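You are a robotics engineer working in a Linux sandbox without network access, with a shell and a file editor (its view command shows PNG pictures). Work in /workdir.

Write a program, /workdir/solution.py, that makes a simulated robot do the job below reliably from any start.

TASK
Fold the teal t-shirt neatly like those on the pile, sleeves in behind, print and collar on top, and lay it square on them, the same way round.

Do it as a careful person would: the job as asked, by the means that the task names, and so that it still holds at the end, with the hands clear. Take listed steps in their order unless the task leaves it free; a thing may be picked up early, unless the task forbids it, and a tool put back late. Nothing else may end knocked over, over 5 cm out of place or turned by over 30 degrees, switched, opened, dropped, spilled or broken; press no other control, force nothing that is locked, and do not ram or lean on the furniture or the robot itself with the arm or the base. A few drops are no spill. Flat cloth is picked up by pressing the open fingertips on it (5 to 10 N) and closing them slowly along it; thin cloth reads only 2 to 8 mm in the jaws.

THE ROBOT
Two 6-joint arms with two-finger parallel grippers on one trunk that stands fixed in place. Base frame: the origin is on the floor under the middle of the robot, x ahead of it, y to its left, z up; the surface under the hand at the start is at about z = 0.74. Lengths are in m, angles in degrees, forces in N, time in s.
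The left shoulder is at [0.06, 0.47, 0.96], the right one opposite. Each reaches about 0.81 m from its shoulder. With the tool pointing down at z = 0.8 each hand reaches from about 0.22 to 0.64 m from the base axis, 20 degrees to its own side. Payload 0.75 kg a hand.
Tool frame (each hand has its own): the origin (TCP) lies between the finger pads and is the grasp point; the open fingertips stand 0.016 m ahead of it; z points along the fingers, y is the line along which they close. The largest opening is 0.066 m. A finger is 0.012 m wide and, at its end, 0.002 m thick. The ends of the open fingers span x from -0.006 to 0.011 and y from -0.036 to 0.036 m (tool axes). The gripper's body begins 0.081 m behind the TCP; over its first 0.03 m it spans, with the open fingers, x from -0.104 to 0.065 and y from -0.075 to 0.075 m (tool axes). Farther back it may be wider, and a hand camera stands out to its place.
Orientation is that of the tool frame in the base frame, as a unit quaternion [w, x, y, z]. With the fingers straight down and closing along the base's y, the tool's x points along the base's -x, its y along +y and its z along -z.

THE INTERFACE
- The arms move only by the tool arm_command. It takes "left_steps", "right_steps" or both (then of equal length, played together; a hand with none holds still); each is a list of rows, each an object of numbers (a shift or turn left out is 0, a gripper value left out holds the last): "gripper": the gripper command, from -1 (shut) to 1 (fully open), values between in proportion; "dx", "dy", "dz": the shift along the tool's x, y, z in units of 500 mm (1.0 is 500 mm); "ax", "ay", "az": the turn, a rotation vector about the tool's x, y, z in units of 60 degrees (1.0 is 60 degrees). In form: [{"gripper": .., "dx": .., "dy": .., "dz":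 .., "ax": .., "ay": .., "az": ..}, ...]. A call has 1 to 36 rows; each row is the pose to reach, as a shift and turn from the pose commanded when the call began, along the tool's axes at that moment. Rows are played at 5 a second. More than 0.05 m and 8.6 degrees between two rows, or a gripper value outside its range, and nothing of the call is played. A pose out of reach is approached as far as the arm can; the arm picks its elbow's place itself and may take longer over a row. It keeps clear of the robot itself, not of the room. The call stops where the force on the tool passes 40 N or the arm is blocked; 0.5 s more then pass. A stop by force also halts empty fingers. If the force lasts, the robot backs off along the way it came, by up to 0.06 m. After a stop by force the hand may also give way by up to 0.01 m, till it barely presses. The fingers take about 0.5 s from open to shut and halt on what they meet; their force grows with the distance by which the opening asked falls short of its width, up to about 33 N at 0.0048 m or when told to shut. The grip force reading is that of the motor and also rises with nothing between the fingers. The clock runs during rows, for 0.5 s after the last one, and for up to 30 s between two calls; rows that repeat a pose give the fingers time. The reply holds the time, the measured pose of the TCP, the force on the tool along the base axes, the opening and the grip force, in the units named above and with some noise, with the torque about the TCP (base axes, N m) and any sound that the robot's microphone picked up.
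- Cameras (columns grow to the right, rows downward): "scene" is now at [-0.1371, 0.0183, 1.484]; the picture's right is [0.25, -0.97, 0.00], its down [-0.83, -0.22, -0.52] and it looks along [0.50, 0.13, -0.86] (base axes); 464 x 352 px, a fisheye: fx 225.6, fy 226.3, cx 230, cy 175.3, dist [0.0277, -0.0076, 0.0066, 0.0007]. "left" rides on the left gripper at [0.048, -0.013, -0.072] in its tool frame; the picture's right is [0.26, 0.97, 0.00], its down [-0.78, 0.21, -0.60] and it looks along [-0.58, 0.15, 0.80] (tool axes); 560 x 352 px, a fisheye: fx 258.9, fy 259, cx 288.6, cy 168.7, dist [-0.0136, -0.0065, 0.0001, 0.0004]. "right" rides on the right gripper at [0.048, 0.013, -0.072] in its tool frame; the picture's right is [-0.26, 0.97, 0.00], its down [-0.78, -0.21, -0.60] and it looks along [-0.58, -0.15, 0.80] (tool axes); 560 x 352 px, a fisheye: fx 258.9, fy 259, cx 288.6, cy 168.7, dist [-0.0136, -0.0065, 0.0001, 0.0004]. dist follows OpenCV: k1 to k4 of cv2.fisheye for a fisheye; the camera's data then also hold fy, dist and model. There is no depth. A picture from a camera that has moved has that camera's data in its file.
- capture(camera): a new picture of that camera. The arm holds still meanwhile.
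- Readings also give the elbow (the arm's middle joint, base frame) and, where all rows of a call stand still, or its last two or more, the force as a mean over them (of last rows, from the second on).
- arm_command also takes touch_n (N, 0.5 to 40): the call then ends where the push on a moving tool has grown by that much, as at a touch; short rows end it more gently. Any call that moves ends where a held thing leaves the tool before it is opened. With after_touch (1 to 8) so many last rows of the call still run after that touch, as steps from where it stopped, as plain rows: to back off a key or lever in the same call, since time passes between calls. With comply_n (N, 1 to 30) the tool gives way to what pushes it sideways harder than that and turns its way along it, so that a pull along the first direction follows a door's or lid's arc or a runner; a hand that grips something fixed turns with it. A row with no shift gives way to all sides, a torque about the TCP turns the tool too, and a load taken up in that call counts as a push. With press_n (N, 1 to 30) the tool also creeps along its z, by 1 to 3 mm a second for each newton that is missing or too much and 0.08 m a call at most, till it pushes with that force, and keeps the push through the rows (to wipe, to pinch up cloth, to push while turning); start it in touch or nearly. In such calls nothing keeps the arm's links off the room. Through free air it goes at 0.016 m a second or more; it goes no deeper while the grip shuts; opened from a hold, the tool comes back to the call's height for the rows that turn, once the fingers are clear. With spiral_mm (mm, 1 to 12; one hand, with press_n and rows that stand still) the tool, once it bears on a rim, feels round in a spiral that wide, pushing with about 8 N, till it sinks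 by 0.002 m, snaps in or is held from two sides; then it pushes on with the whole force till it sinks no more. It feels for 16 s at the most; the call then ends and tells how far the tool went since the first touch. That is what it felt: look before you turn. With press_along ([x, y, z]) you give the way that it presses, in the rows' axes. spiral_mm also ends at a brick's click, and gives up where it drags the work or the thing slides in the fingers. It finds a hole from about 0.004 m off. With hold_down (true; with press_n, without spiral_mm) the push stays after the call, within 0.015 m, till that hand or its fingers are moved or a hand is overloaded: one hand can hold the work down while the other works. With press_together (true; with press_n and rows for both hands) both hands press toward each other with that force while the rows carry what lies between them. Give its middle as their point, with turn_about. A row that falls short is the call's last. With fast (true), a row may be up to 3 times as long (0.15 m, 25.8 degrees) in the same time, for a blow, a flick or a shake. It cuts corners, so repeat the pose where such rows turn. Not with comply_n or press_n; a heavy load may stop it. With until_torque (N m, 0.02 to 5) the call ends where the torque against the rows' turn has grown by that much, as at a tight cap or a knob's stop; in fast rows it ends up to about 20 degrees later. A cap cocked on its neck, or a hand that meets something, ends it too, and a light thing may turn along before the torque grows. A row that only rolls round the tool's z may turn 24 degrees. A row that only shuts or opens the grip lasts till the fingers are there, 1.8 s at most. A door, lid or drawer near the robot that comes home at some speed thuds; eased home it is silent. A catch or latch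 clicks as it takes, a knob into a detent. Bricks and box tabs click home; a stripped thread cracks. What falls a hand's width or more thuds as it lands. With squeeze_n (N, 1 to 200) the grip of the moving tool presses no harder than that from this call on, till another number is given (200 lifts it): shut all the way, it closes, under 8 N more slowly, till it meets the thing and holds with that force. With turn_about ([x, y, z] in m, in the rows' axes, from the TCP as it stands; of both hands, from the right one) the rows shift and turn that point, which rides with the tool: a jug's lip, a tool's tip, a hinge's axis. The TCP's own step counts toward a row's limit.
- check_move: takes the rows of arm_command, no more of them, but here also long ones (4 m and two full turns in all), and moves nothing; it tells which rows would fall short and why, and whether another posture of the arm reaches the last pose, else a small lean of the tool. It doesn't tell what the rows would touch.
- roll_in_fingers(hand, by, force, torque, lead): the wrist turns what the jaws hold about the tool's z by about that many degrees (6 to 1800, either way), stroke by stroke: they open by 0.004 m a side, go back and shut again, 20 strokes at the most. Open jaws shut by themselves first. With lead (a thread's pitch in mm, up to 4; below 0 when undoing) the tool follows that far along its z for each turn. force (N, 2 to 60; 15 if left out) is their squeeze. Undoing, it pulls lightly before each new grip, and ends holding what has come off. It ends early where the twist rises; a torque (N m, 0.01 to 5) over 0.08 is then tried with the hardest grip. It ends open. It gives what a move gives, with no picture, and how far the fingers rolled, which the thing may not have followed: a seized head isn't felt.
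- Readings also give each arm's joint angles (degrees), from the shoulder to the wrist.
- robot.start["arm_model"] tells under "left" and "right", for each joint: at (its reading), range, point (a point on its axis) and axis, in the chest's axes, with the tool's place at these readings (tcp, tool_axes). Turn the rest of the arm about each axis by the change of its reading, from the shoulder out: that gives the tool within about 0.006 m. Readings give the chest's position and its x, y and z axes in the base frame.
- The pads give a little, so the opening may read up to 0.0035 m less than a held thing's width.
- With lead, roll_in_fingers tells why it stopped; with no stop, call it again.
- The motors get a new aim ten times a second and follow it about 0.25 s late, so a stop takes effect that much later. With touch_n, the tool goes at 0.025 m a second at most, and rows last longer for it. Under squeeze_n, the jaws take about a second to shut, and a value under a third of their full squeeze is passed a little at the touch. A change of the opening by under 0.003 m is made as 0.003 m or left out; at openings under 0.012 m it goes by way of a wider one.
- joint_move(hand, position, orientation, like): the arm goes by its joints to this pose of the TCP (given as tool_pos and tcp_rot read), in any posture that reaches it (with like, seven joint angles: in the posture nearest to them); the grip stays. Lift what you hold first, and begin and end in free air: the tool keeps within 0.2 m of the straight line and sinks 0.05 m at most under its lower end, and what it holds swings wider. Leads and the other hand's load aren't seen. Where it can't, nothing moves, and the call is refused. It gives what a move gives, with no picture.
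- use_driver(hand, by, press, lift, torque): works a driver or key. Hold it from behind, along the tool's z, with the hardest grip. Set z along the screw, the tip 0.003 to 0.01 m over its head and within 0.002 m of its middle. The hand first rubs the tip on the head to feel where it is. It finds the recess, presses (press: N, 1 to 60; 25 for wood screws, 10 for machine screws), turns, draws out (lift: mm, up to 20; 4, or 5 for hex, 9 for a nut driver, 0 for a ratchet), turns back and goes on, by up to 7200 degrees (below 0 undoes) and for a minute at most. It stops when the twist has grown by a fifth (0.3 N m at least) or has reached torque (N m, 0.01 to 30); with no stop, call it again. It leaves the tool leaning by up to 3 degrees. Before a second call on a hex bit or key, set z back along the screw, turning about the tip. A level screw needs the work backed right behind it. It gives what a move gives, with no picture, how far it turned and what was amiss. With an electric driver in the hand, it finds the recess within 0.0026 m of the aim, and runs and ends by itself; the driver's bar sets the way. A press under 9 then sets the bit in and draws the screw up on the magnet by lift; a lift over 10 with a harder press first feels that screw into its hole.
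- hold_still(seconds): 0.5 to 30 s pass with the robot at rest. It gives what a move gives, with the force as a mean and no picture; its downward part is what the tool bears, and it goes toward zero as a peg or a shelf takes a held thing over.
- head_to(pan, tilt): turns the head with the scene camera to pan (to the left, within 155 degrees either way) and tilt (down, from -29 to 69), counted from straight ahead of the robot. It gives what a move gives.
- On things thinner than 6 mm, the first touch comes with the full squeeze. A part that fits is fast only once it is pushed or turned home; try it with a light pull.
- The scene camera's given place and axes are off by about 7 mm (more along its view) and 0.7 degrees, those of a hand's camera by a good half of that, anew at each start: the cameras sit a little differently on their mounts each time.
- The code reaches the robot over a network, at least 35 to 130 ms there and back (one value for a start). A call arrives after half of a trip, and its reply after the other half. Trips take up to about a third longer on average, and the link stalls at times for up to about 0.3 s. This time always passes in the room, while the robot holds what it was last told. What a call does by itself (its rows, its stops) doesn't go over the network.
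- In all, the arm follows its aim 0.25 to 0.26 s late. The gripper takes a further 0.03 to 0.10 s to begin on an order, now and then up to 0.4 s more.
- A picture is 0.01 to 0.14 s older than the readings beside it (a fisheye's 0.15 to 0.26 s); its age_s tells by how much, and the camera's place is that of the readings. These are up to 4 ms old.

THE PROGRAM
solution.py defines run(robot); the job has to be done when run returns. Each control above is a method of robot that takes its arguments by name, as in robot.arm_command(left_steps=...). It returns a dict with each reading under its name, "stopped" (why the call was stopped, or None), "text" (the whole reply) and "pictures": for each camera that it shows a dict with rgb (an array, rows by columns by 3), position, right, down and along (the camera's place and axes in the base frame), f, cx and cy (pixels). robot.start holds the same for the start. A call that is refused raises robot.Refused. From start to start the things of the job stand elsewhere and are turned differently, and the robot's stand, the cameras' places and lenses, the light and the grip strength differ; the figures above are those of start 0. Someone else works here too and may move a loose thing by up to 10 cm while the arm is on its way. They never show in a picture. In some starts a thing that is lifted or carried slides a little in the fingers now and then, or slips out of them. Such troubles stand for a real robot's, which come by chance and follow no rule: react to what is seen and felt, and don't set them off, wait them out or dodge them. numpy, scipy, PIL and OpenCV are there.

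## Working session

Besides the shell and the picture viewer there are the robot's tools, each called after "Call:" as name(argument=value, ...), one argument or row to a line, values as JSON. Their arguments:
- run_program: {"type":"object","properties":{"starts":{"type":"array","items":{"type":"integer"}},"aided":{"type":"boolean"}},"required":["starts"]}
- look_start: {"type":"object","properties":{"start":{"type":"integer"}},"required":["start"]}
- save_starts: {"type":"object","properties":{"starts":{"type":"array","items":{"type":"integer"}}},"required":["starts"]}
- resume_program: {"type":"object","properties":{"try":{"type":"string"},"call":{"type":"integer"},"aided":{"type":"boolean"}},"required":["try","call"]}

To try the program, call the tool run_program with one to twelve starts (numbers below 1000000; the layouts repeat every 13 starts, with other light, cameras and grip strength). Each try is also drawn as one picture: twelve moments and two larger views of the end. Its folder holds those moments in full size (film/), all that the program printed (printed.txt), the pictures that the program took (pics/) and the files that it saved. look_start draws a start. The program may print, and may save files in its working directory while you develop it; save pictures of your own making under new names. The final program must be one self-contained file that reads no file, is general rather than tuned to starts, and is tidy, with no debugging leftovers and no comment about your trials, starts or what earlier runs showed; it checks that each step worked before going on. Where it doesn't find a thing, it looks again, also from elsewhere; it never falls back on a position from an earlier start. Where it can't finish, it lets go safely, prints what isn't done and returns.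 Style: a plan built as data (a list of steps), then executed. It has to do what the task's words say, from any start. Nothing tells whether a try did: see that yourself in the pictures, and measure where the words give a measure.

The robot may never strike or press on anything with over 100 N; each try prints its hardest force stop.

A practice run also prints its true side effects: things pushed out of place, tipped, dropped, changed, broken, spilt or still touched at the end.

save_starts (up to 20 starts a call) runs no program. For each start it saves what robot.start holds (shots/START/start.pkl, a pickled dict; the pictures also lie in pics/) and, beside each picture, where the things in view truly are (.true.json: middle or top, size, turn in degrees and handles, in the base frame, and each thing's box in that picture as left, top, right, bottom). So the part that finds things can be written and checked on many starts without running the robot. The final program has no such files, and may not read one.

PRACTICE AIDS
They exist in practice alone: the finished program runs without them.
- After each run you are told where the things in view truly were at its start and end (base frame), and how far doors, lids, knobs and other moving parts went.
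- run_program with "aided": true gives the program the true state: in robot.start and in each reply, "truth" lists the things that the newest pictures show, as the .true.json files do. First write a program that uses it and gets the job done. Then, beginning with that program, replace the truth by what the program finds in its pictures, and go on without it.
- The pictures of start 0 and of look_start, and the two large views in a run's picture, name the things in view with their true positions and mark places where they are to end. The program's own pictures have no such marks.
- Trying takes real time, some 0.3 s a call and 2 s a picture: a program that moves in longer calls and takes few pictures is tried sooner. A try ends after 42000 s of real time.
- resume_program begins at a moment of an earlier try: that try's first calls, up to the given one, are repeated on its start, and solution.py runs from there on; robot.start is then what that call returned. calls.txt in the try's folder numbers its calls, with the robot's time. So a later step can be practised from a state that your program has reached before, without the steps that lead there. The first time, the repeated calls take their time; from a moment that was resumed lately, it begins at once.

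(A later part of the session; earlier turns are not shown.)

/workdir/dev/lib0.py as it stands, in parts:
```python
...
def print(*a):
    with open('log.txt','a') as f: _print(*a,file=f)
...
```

View /workdir/start0/pics/000_scene.png

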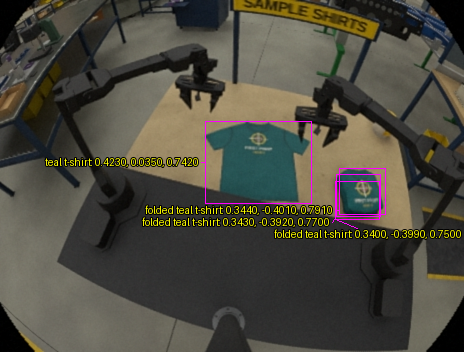

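```bash
cd /workdir; ls runs | tr '\n' ' '; ls runs/012_start39 runs/012_start39/pics; cat dev/tops.py dev/fin.py dev/geo.py; cat runs/012_start39/log.txt | cut -c1-220 | head -120
```

```text
002_start12 003_start0 003_start12 003_start5 004_start0 004_start1 004_start10 004_start11 004_start2 004_start3 004_start4 004_start7 005_start4 006_start0 006_start1 006_start10 006_start11 006_start12 006_start2 006_start3 006_start4 006_start5 006_start6 006_start7 006_start8 007_start0 007_start1 007_start10 007_start12 007_start2 007_start3 007_start4 007_start5 007_start6 007_start7 007_start8 007_start9 008_start0 008_start1 008_start10 008_start12 008_start2 008_start3 008_start4 008_start5 008_start6 008_start7 008_start8 008_start9 009_start26 009_start27 009_start28 009_start29 009_start30 009_start31 009_start32 009_start34 009_start35 009_start36 009_start37 009_start38 010_start34 011_start26 012_start39 012_start40 012_start41 012_start42 012_start43 012_start44 012_start45 012_start46 012_start47 012_start48 012_start49 012_start50 x runs/012_start39:
calls.txt
caps.jsonl
film
film.png
log.txt
pics
printed.txt
solution.py

runs/012_start39/pics:
000_left.json
000_left.png
000_right.json
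000_right.png
000_scene.json
000_scene.png
002_scene.json
002_scene.png
003_scene.json
003_scene.png
012_scene.json
012_scene.png
019_scene.json
019_scene.png
021_scene.json
021_scene.png
024_scene.json
024_scene.png
031_scene.json
031_scene.png
035_scene.json
035_scene.png
045_scene.json
045_scene.png
054_scene.json
054_scene.png
058_scene.json
058_scene.png
065_scene.json
065_scene.png
072_scene.json
072_scene.png
075_right.json
075_right.png
076_scene.json
076_scene.png
import sys,glob,os
from geo import *
# usage: tops.py runprefix cols res [names]  -> rectified scene pictures
runs=sorted(glob.glob(f'/workdir/runs/{sys.argv[1]}*')); cols=int(sys.argv[2]); res=float(sys.argv[3])
xr=tuple(map(float,os.environ.get('XR','0.15,0.72').split(','))); yr=tuple(map(float,os.environ.get('YR','-0.28,0.34').split(','))); z=float(os.environ.get('Z',0.745))
ims=[]
for r in runs:
    fs=sorted(glob.glob(r+'/pics/*_scene.png'))
    if len(sys.argv)>4: fs=[fs[int(i)] for i in sys.argv[4:] if -len(fs)<=int(i)<len(fs)]
    for f in fs:
        im=top(load(f),z,xr,yr,res)
        im=np.clip(im.astype(float)*float(os.environ.get('G',1.25)),0,255).astype(np.uint8)
        for x in np.arange(0,1,0.1):
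            for y in np.arange(-0.7,0.6,0.1): cv2.circle(im,(int((yr[1]-y)/res),int((xr[1]-x)/res)),1,(255,0,0),-1)
        cv2.putText(im,os.path.basename(r)+' '+os.path.basename(f)[:3],(3,14),0,0.5,(255,255,0)); ims.append(im)
while len(ims)%cols: ims.append(ims[0]*0)
save('/workdir/dev/t.png',np.vstack([np.hstack(ims[i:i+cols]) for i in range(0,len(ims),cols)]))
import sys,glob,os,re
from geo import *
# fin.py RUNPREFIX cols cam:idx ... : pictures rectified about the pile, in the pile's axes
runs=sorted(glob.glob(f'/workdir/runs/{sys.argv[1]}*'),key=lambda r:int(r.split('start')[1])); cols=int(sys.argv[2]); ims=[]
res=float(os.environ.get('RES',0.0012)); h=float(os.environ.get('H',0.16)); z=float(os.environ.get('Z',0.815))
for r in runs:
    m=re.findall(r'PILE (\S+) (\S+) (\S+)',open(r+'/log.txt').read())
    if not m: continue
    x,y,a=map(float,m[-1]); a=np.radians(a); u=np.array([np.cos(a),np.sin(a),0]); v=np.array([-u[1],u[0],0])
    for spec in sys.argv[3:]:
        cam,i=spec.split(":"); fs=sorted(glob.glob(f"{r}/pics/*_{cam}.png"))
        if int(i)>=len(fs) or -int(i)>len(fs): continue
        c=load(fs[int(i)])
        g=np.arange(h,-h,-res); P=np.array([x,y,z])+g[:,None,None]*u+g[None,:,None]*v
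        uv=project(c,P).astype(np.float32); im=cv2.remap(c['rgb'],uv[...,0],uv[...,1],cv2.INTER_CUBIC)
        im=np.clip(im*(200/np.percentile(im,97)),0,255).astype(np.uint8)
        for su in (-1,1):
            for sv in (-1,1): cv2.drawMarker(im,(int((h-sv*0.09)/res),int((h-su*0.1)/res)),(255,0,0),cv2.MARKER_CROSS,8)
        cv2.putText(im,os.path.basename(r)[9:],(3,14),0,0.5,(255,255,0)); ims.append(im)
while len(ims)%cols: ims.append(ims[0]*0)
save('/workdir/dev/t.png',np.vstack([np.hstack(ims[i:i+cols]) for i in range(0,len(ims),cols)]))
import numpy as np, cv2, pickle, json
def project(cam,P):
    P=np.asarray(P,float); d=P-np.asarray(cam['position'])
    x=d@np.asarray(cam['right']);y=d@np.asarray(cam['down']);z=d@np.asarray(cam['along'])
    r=np.hypot(x,y)+1e-12; th=np.arctan2(r,z); k=cam['dist']
    t=th*(1+k[0]*th**2+k[1]*th**4+k[2]*th**6+k[3]*th**8)
    return np.stack([cam['cx']+cam['f']*t*x/r,cam['cy']+cam['fy']*t*y/r],-1)
def top(cam,z=0.742,xr=(0.1,0.9),yr=(-0.7,0.5),res=0.001):
    xs=np.arange(xr[1],xr[0],-res);ys=np.arange(yr[1],yr[0],-res)
    X,Y=np.meshgrid(xs,ys,indexing='ij')
    uv=project(cam,np.stack([X,Y,np.full_like(X,z)],-1)).astype(np.float32)
    return cv2.remap(cam['rgb'],uv[...,0],uv[...,1],cv2.INTER_CUBIC)
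def grid(im,xr=(0.1,0.9),yr=(-0.7,0.5),res=0.001,step=0.1):
    im=im.copy()
    for x in np.arange(np.ceil(xr[0]/step)*step,xr[1],step):
        r=int((xr[1]-x)/res); cv2.line(im,(0,r),(im.shape[1],r),(255,255,255),1); cv2.putText(im,f'{x:.2f}',(0,r-2),0,0.4,(255,0,0))
    for y in np.arange(np.ceil(yr[0]/step)*step,yr[1],step):
        c=int((yr[1]-y)/res); cv2.line(im,(c,0),(c,im.shape[0]),(255,255,255),1); cv2.putText(im,f'{y:.2f}',(c+2,12),0,0.4,(255,0,0))
    return im
def load(path):
    from PIL import Image
    c=json.load(open(path.replace('.png','.json'))); c['rgb']=np.array(Image.open(path).convert('RGB')); return c
def save(p,im):
    cv2.imwrite(p,im[...,::-1] if im.ndim==3 else im)
variant 0 {'flip_open': 0.05, 'flip_end': 0.58, 'flip_top': 0.32, 'flip_tilt': 0, 'hem_in': 0.012, 'hem_end': 0.062, 'sleeve_end': 0.022, 'side_arc': 0.85, 'iron': 0.0, 'half_u': 0.345, 'half_end': 0.07, 'half_arc': 0.85
== survey
TRUTH [[0.192, 0.142, 0.742], [0.252, -0.153, 0.742], [0.567, -0.171, 0.743], [0.476, 0.281, 0.743]] [0.599, 0.071, 0.742] top 0.749
TOP [ 0.344 -0.401  0.791 12.   ] [ 0.343 -0.392  0.77  14.   ] [ 0.34  -0.399  0.75  11.   ]
shirt xy=(0.404,0.047) yaw=11.4 l=0.300 r=0.300 fl=0.000 fr=0.000 len=0.385 [0.9593 0.    ]
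offset [-0.0063  0.0147]
PILE 0.344 -0.401 12.0
TRUTH [[0.192, 0.142, 0.742], [0.252, -0.153, 0.742], [0.567, -0.171, 0.743], [0.476, 0.281, 0.743]] [0.599, 0.071, 0.742] top 0.749
TOP [ 0.344 -0.401  0.791 12.   ] [ 0.343 -0.392  0.77  14.   ] [ 0.34  -0.399  0.75  11.   ]
shirt xy=(0.410,0.032) yaw=10.7 l=0.300 r=0.300 fl=0.000 fr=0.000 len=0.385 [0.958 0.   ]
pile xy=(0.328,-0.399) yaw=11.3 l=0.085 r=0.085 fl=0.000 fr=0.000 len=0.180 [8.954e-01 3.000e-04]
== turn_shirt
 t=4.2 l aim=[0.453 0.168] h=0.021 err=[4 1 5] Fz=2.2 w=0.0403 r aim=[ 0.335 -0.073] h=0.021 err=[5 3 7] Fz=3.9 w=0.0395
 t=5.2 l aim=[0.448 0.166] h=-0.006 err=[7 0 7] Fz=5.9 w=0.0401 r aim=[ 0.331 -0.076] h=-0.006 err=[6 3 7] Fz=3.2 w=0.0395
 t=6.0 l aim=[0.448 0.166] h=-0.007 err=[7 0 8] Fz=7.2 w=0.0401 r aim=[ 0.331 -0.076] h=-0.011 err=[ 6  4 10] Fz=7.7 w=0.0393
 t=9.6 l aim=[0.324 0.085] h=-0.005 err=[8 4 6] Fz=6.8 w=0.0403 r aim=[ 0.56  -0.073] h=-0.009 err=[-3 11 13] Fz=11.4 w=0.0393
 t=10.8 l aim=[0.324 0.085] h=0.060 err=[  2   8 -11] Fz=-4.8 w=0.0403 r aim=[ 0.56  -0.073] h=0.060 err=[ -8   0 -20] Fz=-5.2 w=0.0395
 t=16.4 l aim=[0.36 0.31] h=0.150 err=[ 1 -3 -2] Fz=-1.9 w=0.0403 r aim=[ 0.4  -0.25] h=0.170 err=[ 0  5 -4] Fz=-1.5 w=0.0395
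TRUTH [[0.311, -0.17, 0.742], [0.609, -0.167, 0.742], [0.684, 0.141, 0.742], [0.224, 0.129, 0.742]] [0.452, 0.214, 0.742] top 0.748
TOP [ 0.344 -0.401  0.791 12.   ] [ 0.343 -0.392  0.77  14.   ] [ 0.34  -0.399  0.75  11.   ]
shirt xy=(0.460,0.020) yaw=92.0 l=0.300 r=0.300 fl=0.000 fr=0.000 len=0.385 [9.502e-01 2.000e-04]
== flip_over
 t=18.6 l aim=[0.379 0.16 ] h=0.018 err=[3 0 5] Fz=4.0 w=0.0403 r aim=[ 0.395 -0.139] h=0.018 err=[4 3 6] Fz=3.7 w=0.0395
 t=19.6 l aim=[0.376 0.16 ] h=-0.009 err=[ 8 -3 13] Fz=17.7 w=0.0405 r aim=[ 0.391 -0.142] h=-0.009 err=[ 7  5 10] Fz=8.1 w=0.0393
 t=20.5 l aim=[0.376 0.16 ] h=-0.009 err=[ 9 -3 13] Fz=17.4 w=0.0405 r aim=[ 0.391 -0.142] h=-0.011 err=[ 7  5 12] Fz=8.8 w=0.0393
 t=26.1 l aim=[0.376 0.16 ] h=-0.009 err=[ 8 -5 13] Fz=13.2 w=0.0042 r aim=[ 0.391 -0.142] h=-0.011 err=[ 7  5 11] Fz=9.5 w=0.0034
 t=28.9 l aim=[0.242 0.162] h=0.324 err=[ 0  0 -7] Fz=-5.1 w=0.004 r aim=[ 0.259 -0.141] h=0.321 err=[-1  0 -8] Fz=-5.3 w=0.0034
TRUTH [[0.247, -0.17, 0.989], [0.236, -0.171, 0.862], [0.248, 0.12, 0.775], [0.213, 0.132, 0.921]] [0.237, 0.212, 0.997] top 1.072
TOP [ 0.344 -0.401  0.791 12.   ] [ 0.343 -0.392  0.77  14.   ] [ 0.34  -0.399  0.75  11.   ]
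 t=33.5 l aim=[0.572 0.162] h=0.007 err=[-3 -3  1] Fz=4.5 w=0.004 r aim=[ 0.589 -0.141] h=0.004 err=[-6  7  2] Fz=5.1 w=0.0034
TRUTH [[0.515, -0.168, 0.75], [0.403, -0.175, 0.742], [0.304, 0.119, 0.743], [0.431, 0.133, 0.761]] [0.513, 0.209, 0.742] top 0.764
TOP [ 0.344 -0.401  0.791 12.   ] [ 0.343 -0.392  0.77  14.   ] [ 0.34  -0.399  0.75  11.   ]
 t=35.2 l aim=[0.572 0.162] h=0.064 err=[ -5  -1 -18] Fz=-5.4 w=0.0502 r aim=[ 0.589 -0.141] h=0.061 err=[ -8   2 -20] Fz=-4.9 w=0.05
 t=37.0 l aim=[0.36 0.31] h=0.150 err=[ 6  0 -3] Fz=-2.6 w=0.0401 r aim=[ 0.4  -0.25] h=0.170 err=[ 3  2 -3] Fz=-0.1 w=0.0399
TRUTH [[0.512, -0.166, 0.75], [0.403, -0.175, 0.742], [0.303, 0.118, 0.742], [0.422, 0.129, 0.758]] [0.501, 0.209, 0.742] top 0.761
TOP [ 0.344 -0.401  0.791 12.   ] [ 0.343 -0.392  0.77  14.   ] [ 0.34  -0.399  0.75  11.   ]
shirt xy=(0.534,0.014) yaw=92.5 l=0.300 r=0.052 fl=0.000 fr=-0.027 len=0.385 [9.453e-01 2.000e-04]
== fold_side
 t=39.5 l aim=[0.33  0.098] h=0.018 err=[4 0 4] Fz=3.1 w=0.0401 r aim=[ 0.403 -0.154] h=0.018 err=[3 2 6] Fz=3.4 w=0.0399
 t=40.5 l aim=[0.326 0.097] h=-0.009 err=[ 9 -1 10] Fz=10.8 w=0.0403 r aim=[ 0.399 -0.157] h=-0.009 err=[6 3 9] Fz=6.7 w=0.0397
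 t=41.3 l aim=[0.326 0.097] h=-0.009 err=[ 9 -2 10] Fz=11.2 w=0.0401 r aim=[ 0.399 -0.157] h=-0.012 err=[ 6  4 12] Fz=10.6 w=0.0397
 t=46.9 l aim=[0.326 0.097] h=-0.009 err=[ 6 -4  9] Fz=10.6 w=0.0032 r aim=[ 0.399 -0.157] h=-0.012 err=[ 7  4 11] Fz=9.8 w=0.0023
 t=49.7 l aim=[0.508 0.107] h=0.005 err=[-1 -3  3] Fz=3.9 w=0.003 r aim=[ 0.48  -0.153] h=0.004 err=[-4  4  3] Fz=4.4 w=0.0023
TRUTH [[0.494, -0.172, 0.748], [0.469, -0.166, 0.754], [0.486, 0.113, 0.76], [0.459, 0.125, 0.762]] [0.494, 0.203, 0.742] top 0.78
TOP [ 0.344 -0.401  0.791 12.   ] [ 0.343 -0.392  0.77  14.   ] [ 0.34  -0.399  0.75  11.   ]
 t=56.1 l aim=[0.508 0.107] h=0.065 err=[ -4   2 -16] Fz=-3.7 w=0.0502 r aim=[ 0.48  -0.153] h=0.064 err=[ -8   1 -14] Fz=-6.1 w=0.0503
 t=60.3 l aim=[0.36 0.31] h=0.150 err=[ 2 -3 -1] Fz=-1.2 w=0.041 r aim=[ 0.4  -0.25] h=0.170 err=[ 0  4 -3] Fz=-1.4 w=0.0412
TRUTH [[0.501, -0.17, 0.748], [0.455, -0.171, 0.753], [0.462, 0.114, 0.764], [0.437, 0.121, 0.763]] [0.467, 0.203, 0.742] top 0.778
TOP [ 0.344 -0.401  0.791 12.   ] [ 0.343 -0.392  0.77  14.   ] [ 0.34  -0.399  0.75  11.   ]
shirt xy=(0.489,0.023) yaw=91.8 l=0.067 r=0.067 fl=-0.071 fr=-0.071 len=0.385 [9.17e-01 4.00e-04]
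== turn_strip
 t=63.0 l aim=[0.53  0.151] h=0.021 err=[4 1 4] Fz=3.2 w=0.041 r aim=[ 0.452 -0.071] h=0.021 err=[3 2 6] Fz=3.2 w=0.0412
 t=64.5 l aim=[0.526 0.151] h=-0.006 err=[ 7 -1  8] Fz=7.8 w=0.0405 r aim=[ 0.449 -0.073] h=-0.006 err=[4 3 7] Fz=4.8 w=0.0384
 t=65.9 l aim=[0.526 0.151] h=-0.006 err=[ 7 -1  9] Fz=8.5 w=0.0405 r aim=[ 0.449 -0.073] h=-0.009 err=[ 4  4 10] Fz=5.3 w=0.0384
 t=66.7 l aim=[0.526 0.151] h=-0.006 err=[ 7 -1  8] Fz=7.5 w=0.0405 r aim=[ 0.449 -0.073] h=-0.011 err=[ 4  3 12] Fz=8.7 w=0.0384
 t=70.7 l aim=[0.313 0.043] h=-0.004 err=[10  3  6] Fz=7.6 w=0.0405 r aim=[ 0.549 -0.039] h=-0.009 err=[ 5  5 15] Fz=10.3 w=0.0384
 t=72.4 l aim=[0.313 0.043] h=0.060 err=[  1   7 -13] Fz=-5.6 w=0.0395 r aim=[ 0.549 -0.039] h=0.060 err=[ -6  -2 -20] Fz=-5.9 w=0.0384
 t=74.3 l aim=[0.42 0.2 ] h=0.120 err=[ 0 -1 -4] Fz=-3.2 w=0.0395 r aim=[ 0.42 -0.2 ] h=0.120 err=[-2  4 -4] Fz=-3.6 w=0.0384
TRUTH [[0.645, 0.001, 0.748], [0.644, -0.038, 0.756], [0.363, -0.026, 0.763], [0.353, -0.048, 0.762]] [0.272, -0.017, 0.742] top 0.777
TOP [ 0.344 -0.401  0.791 12.   ] [ 0.343 -0.392  0.77  14.   ] [ 0.34  -0.399  0.75  11.   ]
shirt xy=(0.452,-0.004) yaw=183.4 l=0.070 r=0.070 fl=-0.029 fr=-0.029 len=0.385 [0.9471 0.    ]
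== fold_half
 t=76.5 l aim=[0.297 0.05 ] h=0.021 err=[ 3 -1  4] Fz=3.6 w=0.0395 r aim=[ 0.304 -0.075] h=0.021 err=[3 3 8] Fz=3.8 w=0.0384
 t=77.5 l aim=[0.294 0.052] h=-0.006 err=[ 7 -4 11] Fz=11.2 w=0.0395 r aim=[ 0.301 -0.079] h=-0.006 err=[4 5 8] Fz=4.7 w=0.0384
 t=78.3 l aim=[0.294 0.052] h=-0.006 err=[ 7 -4 11] Fz=11.8 w=0.0395 r aim=[ 0.301 -0.079] h=-0.012 err=[ 4  5 10] Fz=7.2 w=0.0384
 t=79.7 l aim=[0.294 0.052] h=-0.006 err=[ 7 -4 11] Fz=10.5 w=0.0395 r aim=[ 0.301 -0.079] h=-0.015 err=[ 5  6 12] Fz=11.2 w=0.0378
 t=81.7 l aim=[0.294 0.052] h=-0.006 err=[ 9 -4 12] Fz=7.1 w=0.0034 r aim=[ 0.301 -0.079] h=-0.015 err=[ 6  6 11] Fz=5.6 w=0.004
 t=86.5 l aim=[0.571 0.07 ] h=0.009 err=[-3 -7  6] Fz=7.6 w=0.0032 r aim=[ 0.579 -0.062] h=0.001 err=[-2  9  6] Fz=2.9 w=0.004
TRUTH [[0.63, 0.002, 0.748], [0.63, -0.029, 0.757], [0.574, -0.043, 0.744], [0.585, -0.033, 0.749]] [0.547, -0.012, 0.767] top 0.782
TOP [ 0.344 -0.401  0.791 12.   ] [ 0.343 -0.392  0.77  14.   ] [ 0.34  -0.399  0.75  11.   ]
 t=92.7 l aim=[0.571 0.07 ] h=0.069 err=[ -4   0 -18] Fz=-6.3 w=0.0503 r aim=[ 0.579 -0.062] h=0.061 err=[-5  3 -9] Fz=-0.6 w=0.0502
 t=95.3 l aim=[0.36 0.31] h=0.150 err=[ 2 -5 -2] Fz=-1.6 w=0.0403 r aim=[ 0.4  -0.25] h=0.170 err=[ 3  0 -4] Fz=-0.7 w=0.0412
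TRUTH [[0.629, 0.002, 0.748], [0.629, -0.028, 0.755], [0.57, -0.042, 0.747], [0.582, -0.033, 0.757]] [0.546, -0.015, 0.779] top 0.799
TOP [ 0.344 -0.401  0.791 12.   ] [ 0.343 -0.392  0.77  14.   ] [ 0.34  -0.399  0.75  11.   ]
shirt xy=(0.529,0.003) yaw=5.3 l=0.071 r=0.071 fl=0.000 fr=0.000 len=0.188 [0.8506 0.0009]
== bring_to_pile
 t=98.2 r aim=[0.509 0.001] h=0.021 err=[0 1 2] Fz=3.5 w=0.0659
 t=99.2 r aim=[0.509 0.   ] h=-0.006 err=[ 4  5 17] Fz=11.2 w=0.0659
 t=101.0 r aim=[ 0.503 -0.161] h=-0.004 err=[ 0 17 11] Fz=7.0 w=0.0657
 t=102.2 r aim=[ 0.503 -0.161] h=0.060 err=[ -8   1 -14] Fz=-5.3 w=0.0659
 t=105.2 r aim=[ 0.555 -0.415] h=0.160 err=[ -3   2 -14] Fz=-3.6 w=0.0393
TRUTH [[0.613, -0.128, 0.748], [0.618, -0.157, 0.755], [0.562, -0.182, 0.748], [0.571, -0.173, 0.757]] [0.534, -0.158, 0.778] top 0.796
TOP [ 0.344 -0.401  0.791 12.   ] [ 0.343 -0.392  0.77  14.   ] [ 0.34  -0.399  0.75  11.   ]
shirt xy=(0.513,-0.140) yaw=13.6 l=0.074 r=0.074 fl=0.000 fr=0.000 len=0.186 [0.8657 0.0011]
pile xy=(0.329,-0.400) yaw=10.6 l=0.085 r=0.085 fl=0.000 fr=0.000 len=0.180 [9.061e-01 3.000e-04]
== drag_on_pile
 t=107.8 r aim=[ 0.449 -0.222] h=0.021 err=[3 4 6] Fz=2.8 w=0.0597
 t=108.8 r aim=[ 0.446 -0.226] h=-0.006 err=[ 6  7 11] Fz=8.8 w=0.0595
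 t=110.0 r aim=[ 0.446 -0.226] h=-0.006 err=[ 5  7 10] Fz=7.8 w=0.0029
 t=112.0 r aim=[ 0.449 -0.222] h=0.110 err=[ -6  -1 -11] Fz=-6.2 w=0.0029
 t=115.9 r aim=[ 0.265 -0.486] h=0.075 err=[ 4  6 -1] Fz=-2.3 w=0.0029
TRUTH [[0.397, -0.361, 0.808], [0.409, -0.382, 0.815], [0.361, -0.428, 0.809], [0.365, -0.429, 0.816]] [0.41, -0.366, 0.817] top 0.838
TOP [ 0.334 -0.415  0.791 12.   ] [ 0.343 -0.392  0.77  14.   ] [ 0.34  -0.399  0.75  11.   ]
 t=117.4 r aim=[ 0.265 -0.486] h=0.150 err=[-4  5 -6] Fz=-5.7 w=0.0298
== <lambda>
 t=119.6 r aim=[ 0.318 -0.415] h=0.342 err=[-3 -3 -3] Fz=-5.9 w=0.0659
TOP [ 0.334 -0.415  0.791 12.   ] [ 0.343 -0.392  0.77  14.   ] [ 0.34  -0.399  0.75  11.   ]
TRUTH [[0.397, -0.361, 0.808], [0.409, -0.382, 0.815], [0.361, -0.428, 0.809], [0.365, -0.428, 0.817]] [0.41, -0.365, 0.816] top 0.839
TOP [ 0.334 -0.415  0.791 12.   ] [ 0.343 -0.392  0.77  14.   ] [ 0.34  -0.399  0.75  11.   ]
```

```bash
cd /workdir/dev; XR=0.25,0.68 YR=-0.22,0.26 python3 tops.py 012 6 0.0016 6 8; cp t.png t2.png; RES=0.0009 H=0.15 python3 fin.py 012 4 right:1; cp t.png t3.png
```

```text
(no output)
```

View /workdir/dev/t2.png

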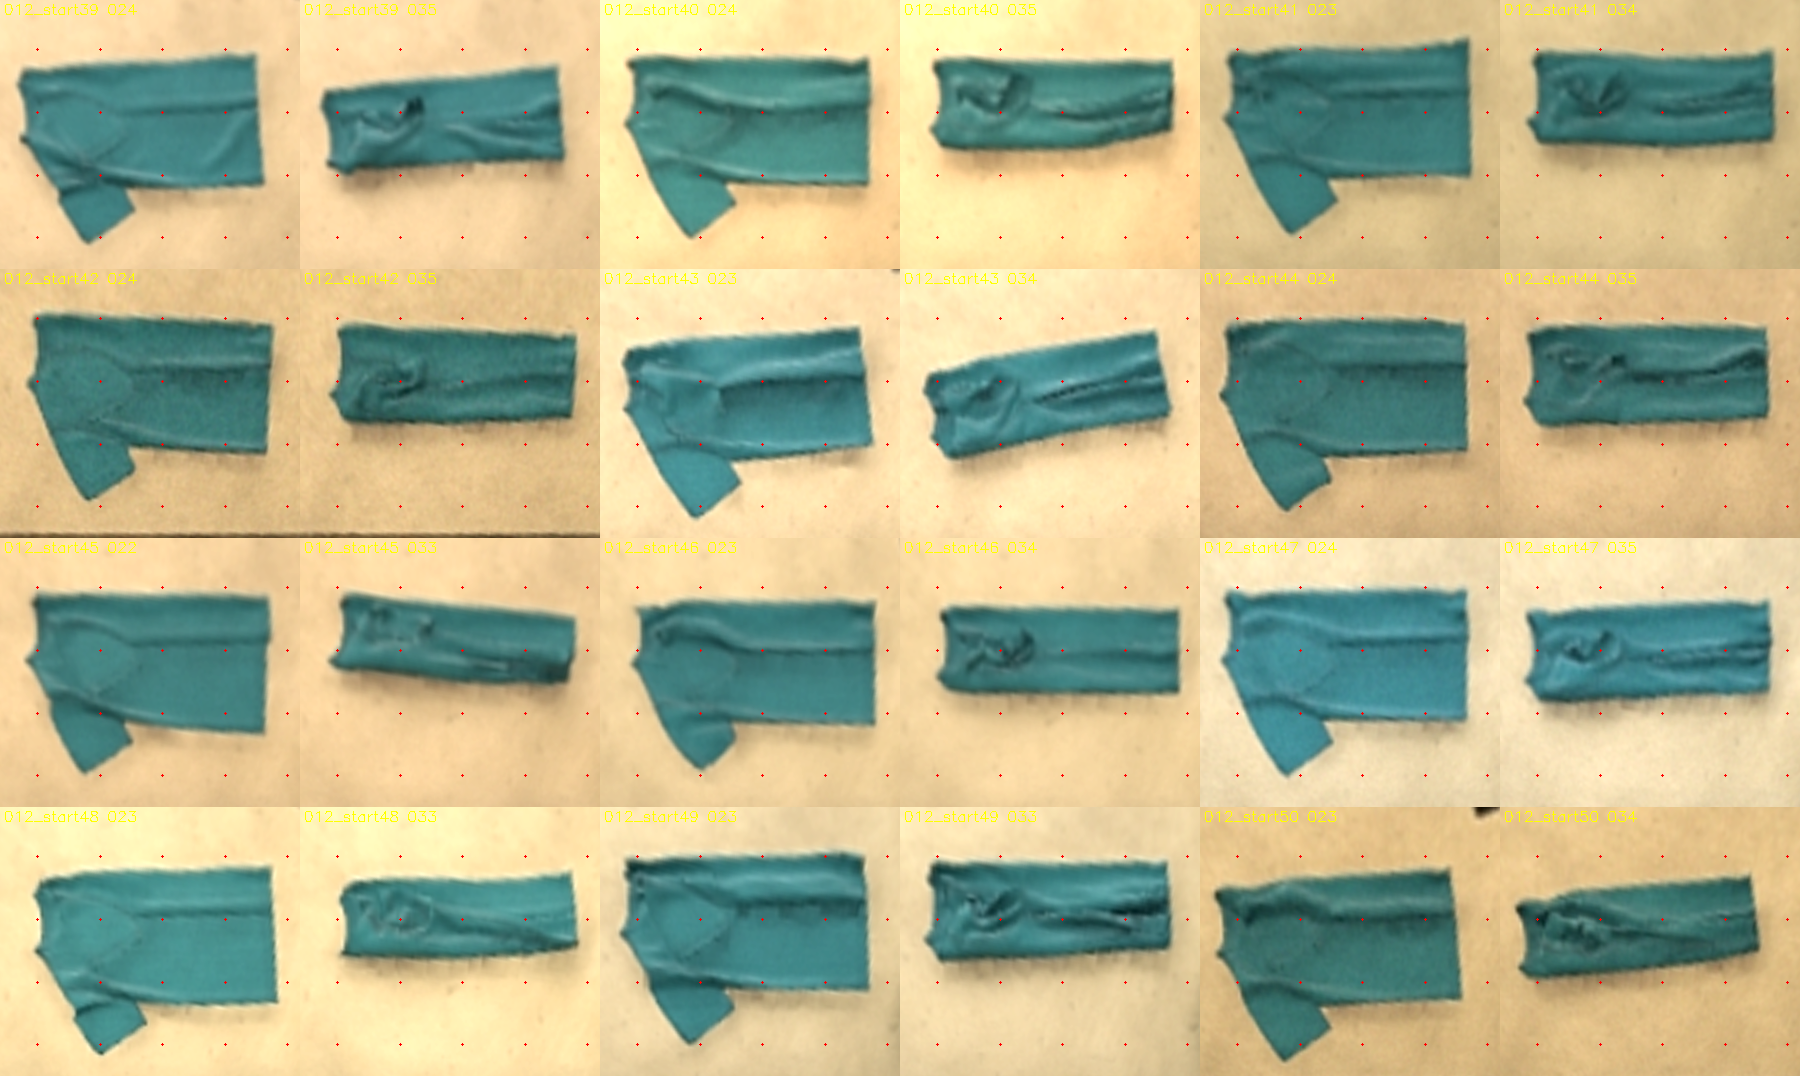

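View /workdir/dev/t3.png

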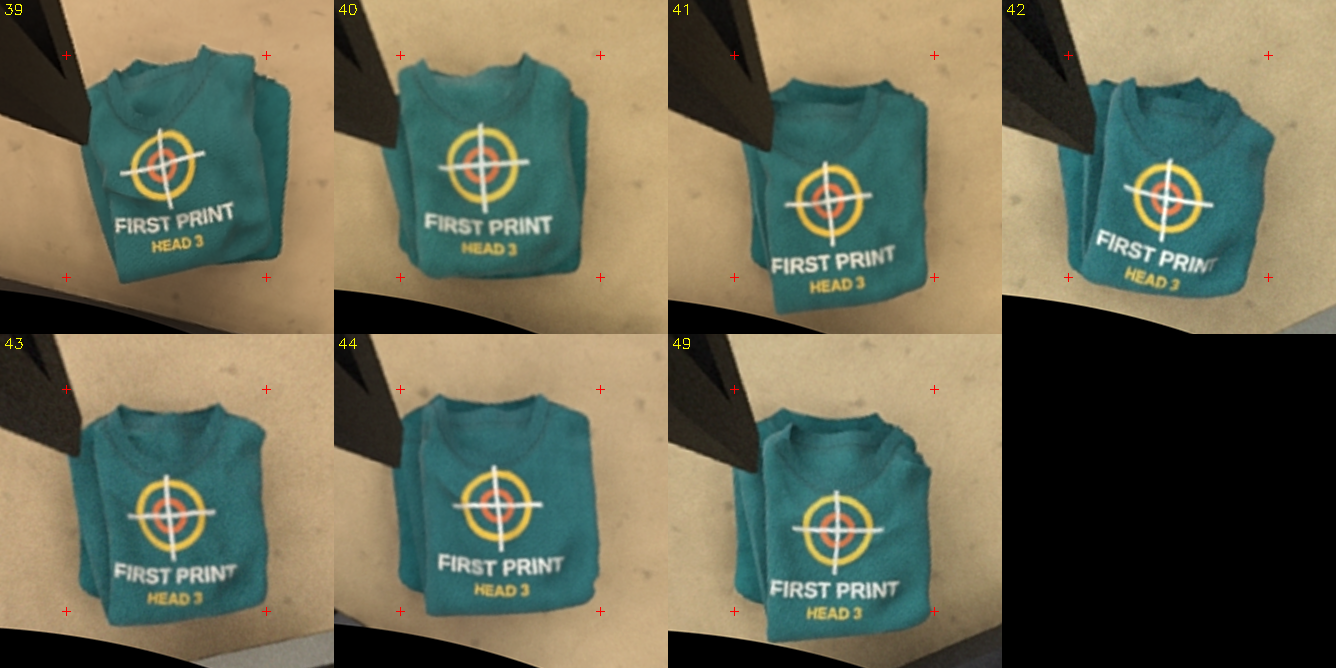

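```bash
cd /workdir; cat > dev/sl.py <<'E'
import glob,re,sys,numpy as np
for r in sorted(glob.glob('/workdir/runs/'+sys.argv[1]+'*')):
    L=open(r+'/log.txt').read()
    a=L.index('== turn_shirt'); b=L.index('==',a+5)
    s0=re.findall(r'shirt xy=\((\S+),(\S+)\) yaw=(\S+)',L[:a])[-1]
    s1=re.findall(r'shirt xy=\((\S+),(\S+)\) yaw=(\S+)',L[a:b])[-1]
    T=re.findall(r'TRUTH (\[\[.*?\]\]) (\[.*?\])',L[a:b])[-1]; c=np.array(eval(T[0]))[:,:2]; n=np.array(eval(T[1]))[:2]
    print(r[-11:],s0,s1,np.round(((c[0]+c[1])/2+n)/2,3))
E
python3 dev/sl.py 009; python3 dev/sl.py 012
```

```text
009_start26 ('0.409', '0.034', '11.2') ('0.457', '0.029', '91.5') [0.458 0.027]
009_start27 ('0.447', '0.061', '1.4') ('0.456', '0.017', '89.2') [0.454 0.015]
009_start28 ('0.409', '0.016', '-8.0') ('0.463', '0.029', '94.0') [0.458 0.028]
009_start29 ('0.470', '-0.041', '-2.3') ('0.467', '0.017', '90.2') [0.462 0.015]
009_start30 ('0.483', '-0.090', '14.0') ('0.464', '0.025', '93.6') [0.462 0.02 ]
009_start31 ('0.470', '0.020', '-21.1') ('0.464', '0.031', '91.6') [0.462 0.028]
009_start32 ('0.415', '-0.062', '-1.8') ('0.463', '0.025', '92.5') [0.462 0.023]
009_start34 ('0.420', '-0.078', '6.4') ('0.456', '0.025', '92.2') [0.461 0.022]
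009_start35 ('0.419', '-0.077', '6.1') ('0.464', '0.029', '92.5') [0.464 0.025]
009_start36 ('0.418', '0.039', '16.0') ('0.457', '0.028', '90.8') [0.458 0.026]
009_start37 ('0.489', '-0.089', '2.3') ('0.454', '0.025', '92.5') [0.462 0.023]
009_start38 ('0.388', '0.070', '-2.0') ('0.460', '0.022', '96.1') [0.458 0.022]
012_start39 ('0.410', '0.032', '10.7') ('0.460', '0.020', '92.0') [0.456 0.023]
012_start40 ('0.441', '0.061', '2.0') ('0.458', '0.020', '89.9') [0.455 0.018]
012_start41 ('0.412', '0.018', '-9.6') ('0.462', '0.024', '93.1') [0.461 0.023]
012_start42 ('0.459', '-0.041', '-2.3') ('0.463', '0.025', '89.2') [0.462 0.023]
012_start43 ('0.480', '-0.092', '14.7') ('0.465', '0.025', '92.5') [0.464 0.019]
012_start44 ('0.472', '0.019', '-20.3') ('0.458', '0.028', '93.1') [0.462 0.026]
012_start45 ('0.414', '-0.061', '-3.0') ('0.457', '0.024', '90.7') [0.46  0.025]
012_start46 ('0.429', '-0.049', '9.1') ('0.458', '0.018', '91.6') [0.455 0.015]
012_start47 ('0.421', '-0.079', '7.2') ('0.456', '0.021', '89.9') [0.453 0.02 ]
012_start48 ('0.423', '-0.078', '7.2') ('0.455', '0.015', '91.4') [0.459 0.02 ]
012_start49 ('0.414', '0.036', '15.5') ('0.457', '0.024', '90.7') [0.459 0.023]
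012_start50 ('0.487', '-0.090', '3.4') ('0.459', '0.019', '91.5') [0.462 0.027]
```

```bash
cd /workdir; grep -il "left the\|slip\|slid" runs/*/printed.txt runs/*/log.txt runs/*/calls.txt 2>/dev/null | tr '\n' ' '; echo; grep -h -i "left the\|slip" runs/*/printed.txt runs/*/log.txt | cut -c1-250 | sort | uniq -c | sort -rn | head -20; tail -22 runs/012_start46/log.txt | cut -c1-230; cat runs/012_start46/calls.txt | tail -5 | cut -c1-300
```

```text
runs/003_start0/printed.txt runs/003_start12/printed.txt runs/012_start46/printed.txt runs/012_start45/log.txt runs/012_start46/log.txt 
      1 STOP stopped in row 5 (right hand): the held thing left the tool; the commanded pose is now the measured one
      1 STOP stopped in row 2 (left hand): the held thing left the tool; the commanded pose is now the measured one
      1 ABORT fold_half stopped in row 3 (left hand): the held thing left the tool; the commanded pose is now the measured one
      1 <run_path>.Trouble: stopped in row 3 (left hand): the held thing left the tool; the commanded pose is now the measured one
 t=71.8 l aim=[0.299 0.066] h=-0.015 err=[ 0 -7 12] Fz=13.4 w=0.0048 r aim=[ 0.295 -0.063] h=-0.006 err=[11  4 11] Fz=10.2 w=0.0029
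 t=73.6 l aim=[0.596 0.056] h=0.001 err=[-283    7   37] Fz=0.9 w=0.0 r aim=[ 0.592 -0.076] h=0.009 err=[-282    6   33] Fz=-0.5 w=0.0029
Traceback (most recent call last):
  File "solution.py", line 664, in run
    note('==',f.__name__); f()
                           ~^^
  File "solution.py", line 575, in fold_half
    self.carry_over(held, ends, PAR["half_arc"], PAR["half_open"])
    ~~~~~~~~~~~~~~~^^^^^^^^^^^^^^^^^^^^^^^^^^^^^^^^^^^^^^^^^^^^^^^
  File "solution.py", line 547, in carry_over
    self.arms.move(*map(at, np.linspace(0, np.pi, 11)[1:]), step=0.03)
    ~~~~~~~~~~~~~~^^^^^^^^^^^^^^^^^^^^^^^^^^^^^^^^^^^^^^^^^^^^^^^^^^^^
  File "solution.py", line 374, in move
    self.play(rows[first:first + 36])
    ~~~~~~~~~^^^^^^^^^^^^^^^^^^^^^^^^
  File "solution.py", line 630, in play
    try: _play(s,rows)
         ~~~~~^^^^^^^^
  File "solution.py", line 384, in play
    raise Trouble(self.reply["stopped"] or short[0])
<run_path>.Trouble: stopped in row 3 (left hand): the held thing left the tool; the commanded pose is now the measured one

37 64.6 s arm_command
38 65.4 s arm_command
39 66.2 s arm_command
40 71.8 s arm_command
41 73.6 s arm_command
```

```bash
cd /workdir; for s in 45 47 48 50; do echo "--- $s"; cat runs/012_start$s/printed.txt | head -3; grep -v "^  \|Traceback" runs/012_start$s/log.txt | tail -9 | cut -c1-200; done; cat dev/pf.py
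```

```text
--- 45
ABORT turn_strip ol passed its limit at 40 N (the readings are from after the stop); the commanded pose is now the measured one
TOP [  0.365  -0.437   0.791 -20.   ] [  0.365  -0.433   0.77  -19.   ] [  0.357  -0.437   0.75  -21.   ]
shirt xy=(0.449,0.009) yaw=96.4 l=0.126 r=0.126 fl=0.213 fr=0.213 len=0.385 [0.4383 0.0431]
== turn_strip
 t=63.2 l aim=[0.48  0.141] h=0.021 err=[ 0 -1  3] Fz=1.8 w=0.0382 r aim=[ 0.42  -0.087] h=0.021 err=[2 0 2] Fz=3.4 w=0.0413
 t=64.7 l aim=[0.48  0.141] h=-0.006 err=[ 2 -5 10] Fz=9.2 w=0.041 r aim=[ 0.418 -0.087] h=-0.006 err=[5 1 5] Fz=3.9 w=0.0413
 t=66.1 l aim=[0.48  0.141] h=-0.006 err=[ 2 -6 10] Fz=7.7 w=0.0378 r aim=[ 0.418 -0.087] h=-0.010 err=[5 1 8] Fz=8.2 w=0.0413
 t=68.9 l aim=[0.313 0.043] h=-0.004 err=[46 46 10] Fz=1.8 w=0.0382 r aim=[ 0.549 -0.039] h=-0.008 err=[-48 -36   6] Fz=-0.8 w=0.0398
<run_path>.Trouble: stopped in row 12 (right hand): the force on the tool passed its limit at 40 N (the readings are from after the stop); the commanded pose is now the measured one

--- 47
ABORT fold_half the fingers do not catch the cloth
 t=88.8 l aim=[0.301 0.053] h=-0.006 err=[-1 -2  9] Fz=9.6 w=0.0 r aim=[ 0.308 -0.069] h=-0.008 err=[ 9  6 11] Fz=12.4 w=0.0048
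 t=91.0 l aim=[0.301 0.053] h=0.040 err=[ 3  0 -5] Fz=-6.0 w=0.04 r aim=[ 0.308 -0.069] h=0.040 err=[ 5  1 -6] Fz=-6.8 w=0.0398
 t=92.2 l aim=[0.302 0.055] h=0.021 err=[ 1 -2  8] Fz=3.5 w=0.04 r aim=[ 0.308 -0.07 ] h=0.021 err=[4 3 5] Fz=3.0 w=0.0398
 t=93.1 l aim=[0.301 0.058] h=-0.006 err=[ 2 -3  9] Fz=4.3 w=0.0402 r aim=[ 0.304 -0.073] h=-0.006 err=[6 3 9] Fz=13.1 w=0.0403
 t=94.6 l aim=[0.301 0.058] h=-0.012 err=[ 3 -4 15] Fz=20.1 w=0.041 r aim=[ 0.304 -0.073] h=-0.006 err=[6 3 9] Fz=13.6 w=0.0403
 t=100.2 l aim=[0.301 0.058] h=-0.012 err=[-6 -9 15] Fz=19.6 w=0.0003 r aim=[ 0.304 -0.073] h=-0.006 err=[-4  6  8] Fz=15.1 w=0.0026
 t=101.7 l aim=[0.301 0.058] h=0.040 err=[ 3  3 -2] Fz=-7.0 w=0.0403 r aim=[ 0.304 -0.073] h=0.040 err=[ 4 -1 -5] Fz=-7.2 w=0.0397
<run_path>.Trouble: the fingers do not catch the cloth

--- 48
ABORT fold_half ol passed its limit at 47 N (the readings are from after the stop); the commanded pose is now the measured one
TRUTH [[0.658, -0.008, 0.748], [0.641, -0.065, 0.753], [0.361, -0.013, 0.765], [0.356, -0.034, 0.76]] [0.283, -0.009, 0.742] top 0.778
TOP [ 0.321 -0.411  0.791  4.   ] [ 0.321 -0.403  0.77   6.   ] [ 0.316 -0.411  0.75   3.   ]
shirt xy=(0.475,0.002) yaw=179.2 l=0.060 r=0.060 fl=-0.005 fr=-0.005 len=0.385 [9.417e-01 1.000e-04]
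== fold_half
 t=71.7 l aim=[0.323 0.067] h=0.021 err=[-1 -2  5] Fz=4.7 w=0.0407 r aim=[ 0.321 -0.059] h=0.021 err=[3 0 5] Fz=4.2 w=0.0396
 t=73.2 l aim=[0.324 0.07 ] h=-0.006 err=[-5 -5 12] Fz=22.4 w=0.0374 r aim=[ 0.318 -0.058] h=-0.006 err=[ 7 -2  9] Fz=19.5 w=0.0403
 t=74.2 l aim=[0.324 0.07 ] h=-0.006 err=[-5 -7 12] Fz=1.8 w=0.0133 r aim=[ 0.318 -0.058] h=-0.006 err=[1 0 9] Fz=-2.2 w=0.0032
<run_path>.Trouble: stopped in row 1 (right hand): the force on the tool passed its limit at 47 N (the readings are from after the stop); the commanded pose is now the measured one

--- 50
ABORT fold_half ol passed its limit at 43 N (the readings are from after the stop); the commanded pose is now the measured one
 t=67.4 l aim=[0.311 0.066] h=0.021 err=[ 5 -4  7] Fz=4.2 w=0.0382 r aim=[ 0.312 -0.06 ] h=0.021 err=[4 2 5] Fz=4.2 w=0.04
 t=68.4 l aim=[0.306 0.07 ] h=-0.006 err=[ 6 -5 10] Fz=9.9 w=0.0384 r aim=[ 0.308 -0.062] h=-0.006 err=[ 9  4 13] Fz=14.7 w=0.0402
 t=70.0 l aim=[0.306 0.07 ] h=-0.006 err=[-3 -7  8] Fz=10.4 w=0.0 r aim=[ 0.308 -0.062] h=-0.006 err=[13  5 13] Fz=12.5 w=0.0034
 t=71.9 l aim=[0.306 0.07 ] h=0.040 err=[ 3  0 -3] Fz=-7.5 w=0.04 r aim=[ 0.308 -0.062] h=0.040 err=[ 4 -2 -6] Fz=-7.3 w=0.0405
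 t=73.2 l aim=[0.311 0.066] h=0.021 err=[ 0 -1  5] Fz=4.6 w=0.04 r aim=[ 0.312 -0.06 ] h=0.021 err=[-1 -2  1] Fz=4.0 w=0.0405
 t=74.7 l aim=[0.31  0.066] h=-0.006 err=[ 1 -2  9] Fz=16.1 w=0.0406 r aim=[ 0.312 -0.058] h=-0.006 err=[ 3  0 12] Fz=24.9 w=0.0405
 t=75.5 l aim=[0.31  0.066] h=-0.006 err=[-3 -5  9] Fz=0.8 w=0.0 r aim=[ 0.312 -0.058] h=-0.006 err=[ 4  3 13] Fz=-1.3 w=0.0114
<run_path>.Trouble: stopped in row 1 (right hand): the force on the tool passed its limit at 43 N (the readings are from after the stop); the commanded pose is now the measured one

import re,glob,sys
# pf.py RUN step : height, z error, Fz, width of each call in a step
for r in sorted(glob.glob(f'/workdir/runs/{sys.argv[1]}*'),key=lambda r:int(r.split('start')[1])):
    t=open(r+'/log.txt').read()
    if '== '+sys.argv[2] not in t: continue
    t=t.split('== '+sys.argv[2])[1].split('==')[0]
    rows=[re.findall(r'h=(\S+) err=\[\s*(\S+)\s+(\S+)\s+(\S+)\] Fz=(\S+) w=(\S+)',l) for l in t.split('\n') if l.startswith(' t=')][:int(sys.argv[3])]
    print(r[-2:],' || '.join(' '.join(f"{float(x[i][0])*1000+float(x[i][3]):.0f}/{float(x[i][0])*1000:.0f}:{float(x[i][4]):.0f}"+(f"w{float(x[i][5])*1000:.1f}" if float(x[i][5])<0.02 else '') for x in rows if len(x)>i) for i in (0,1)))
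```

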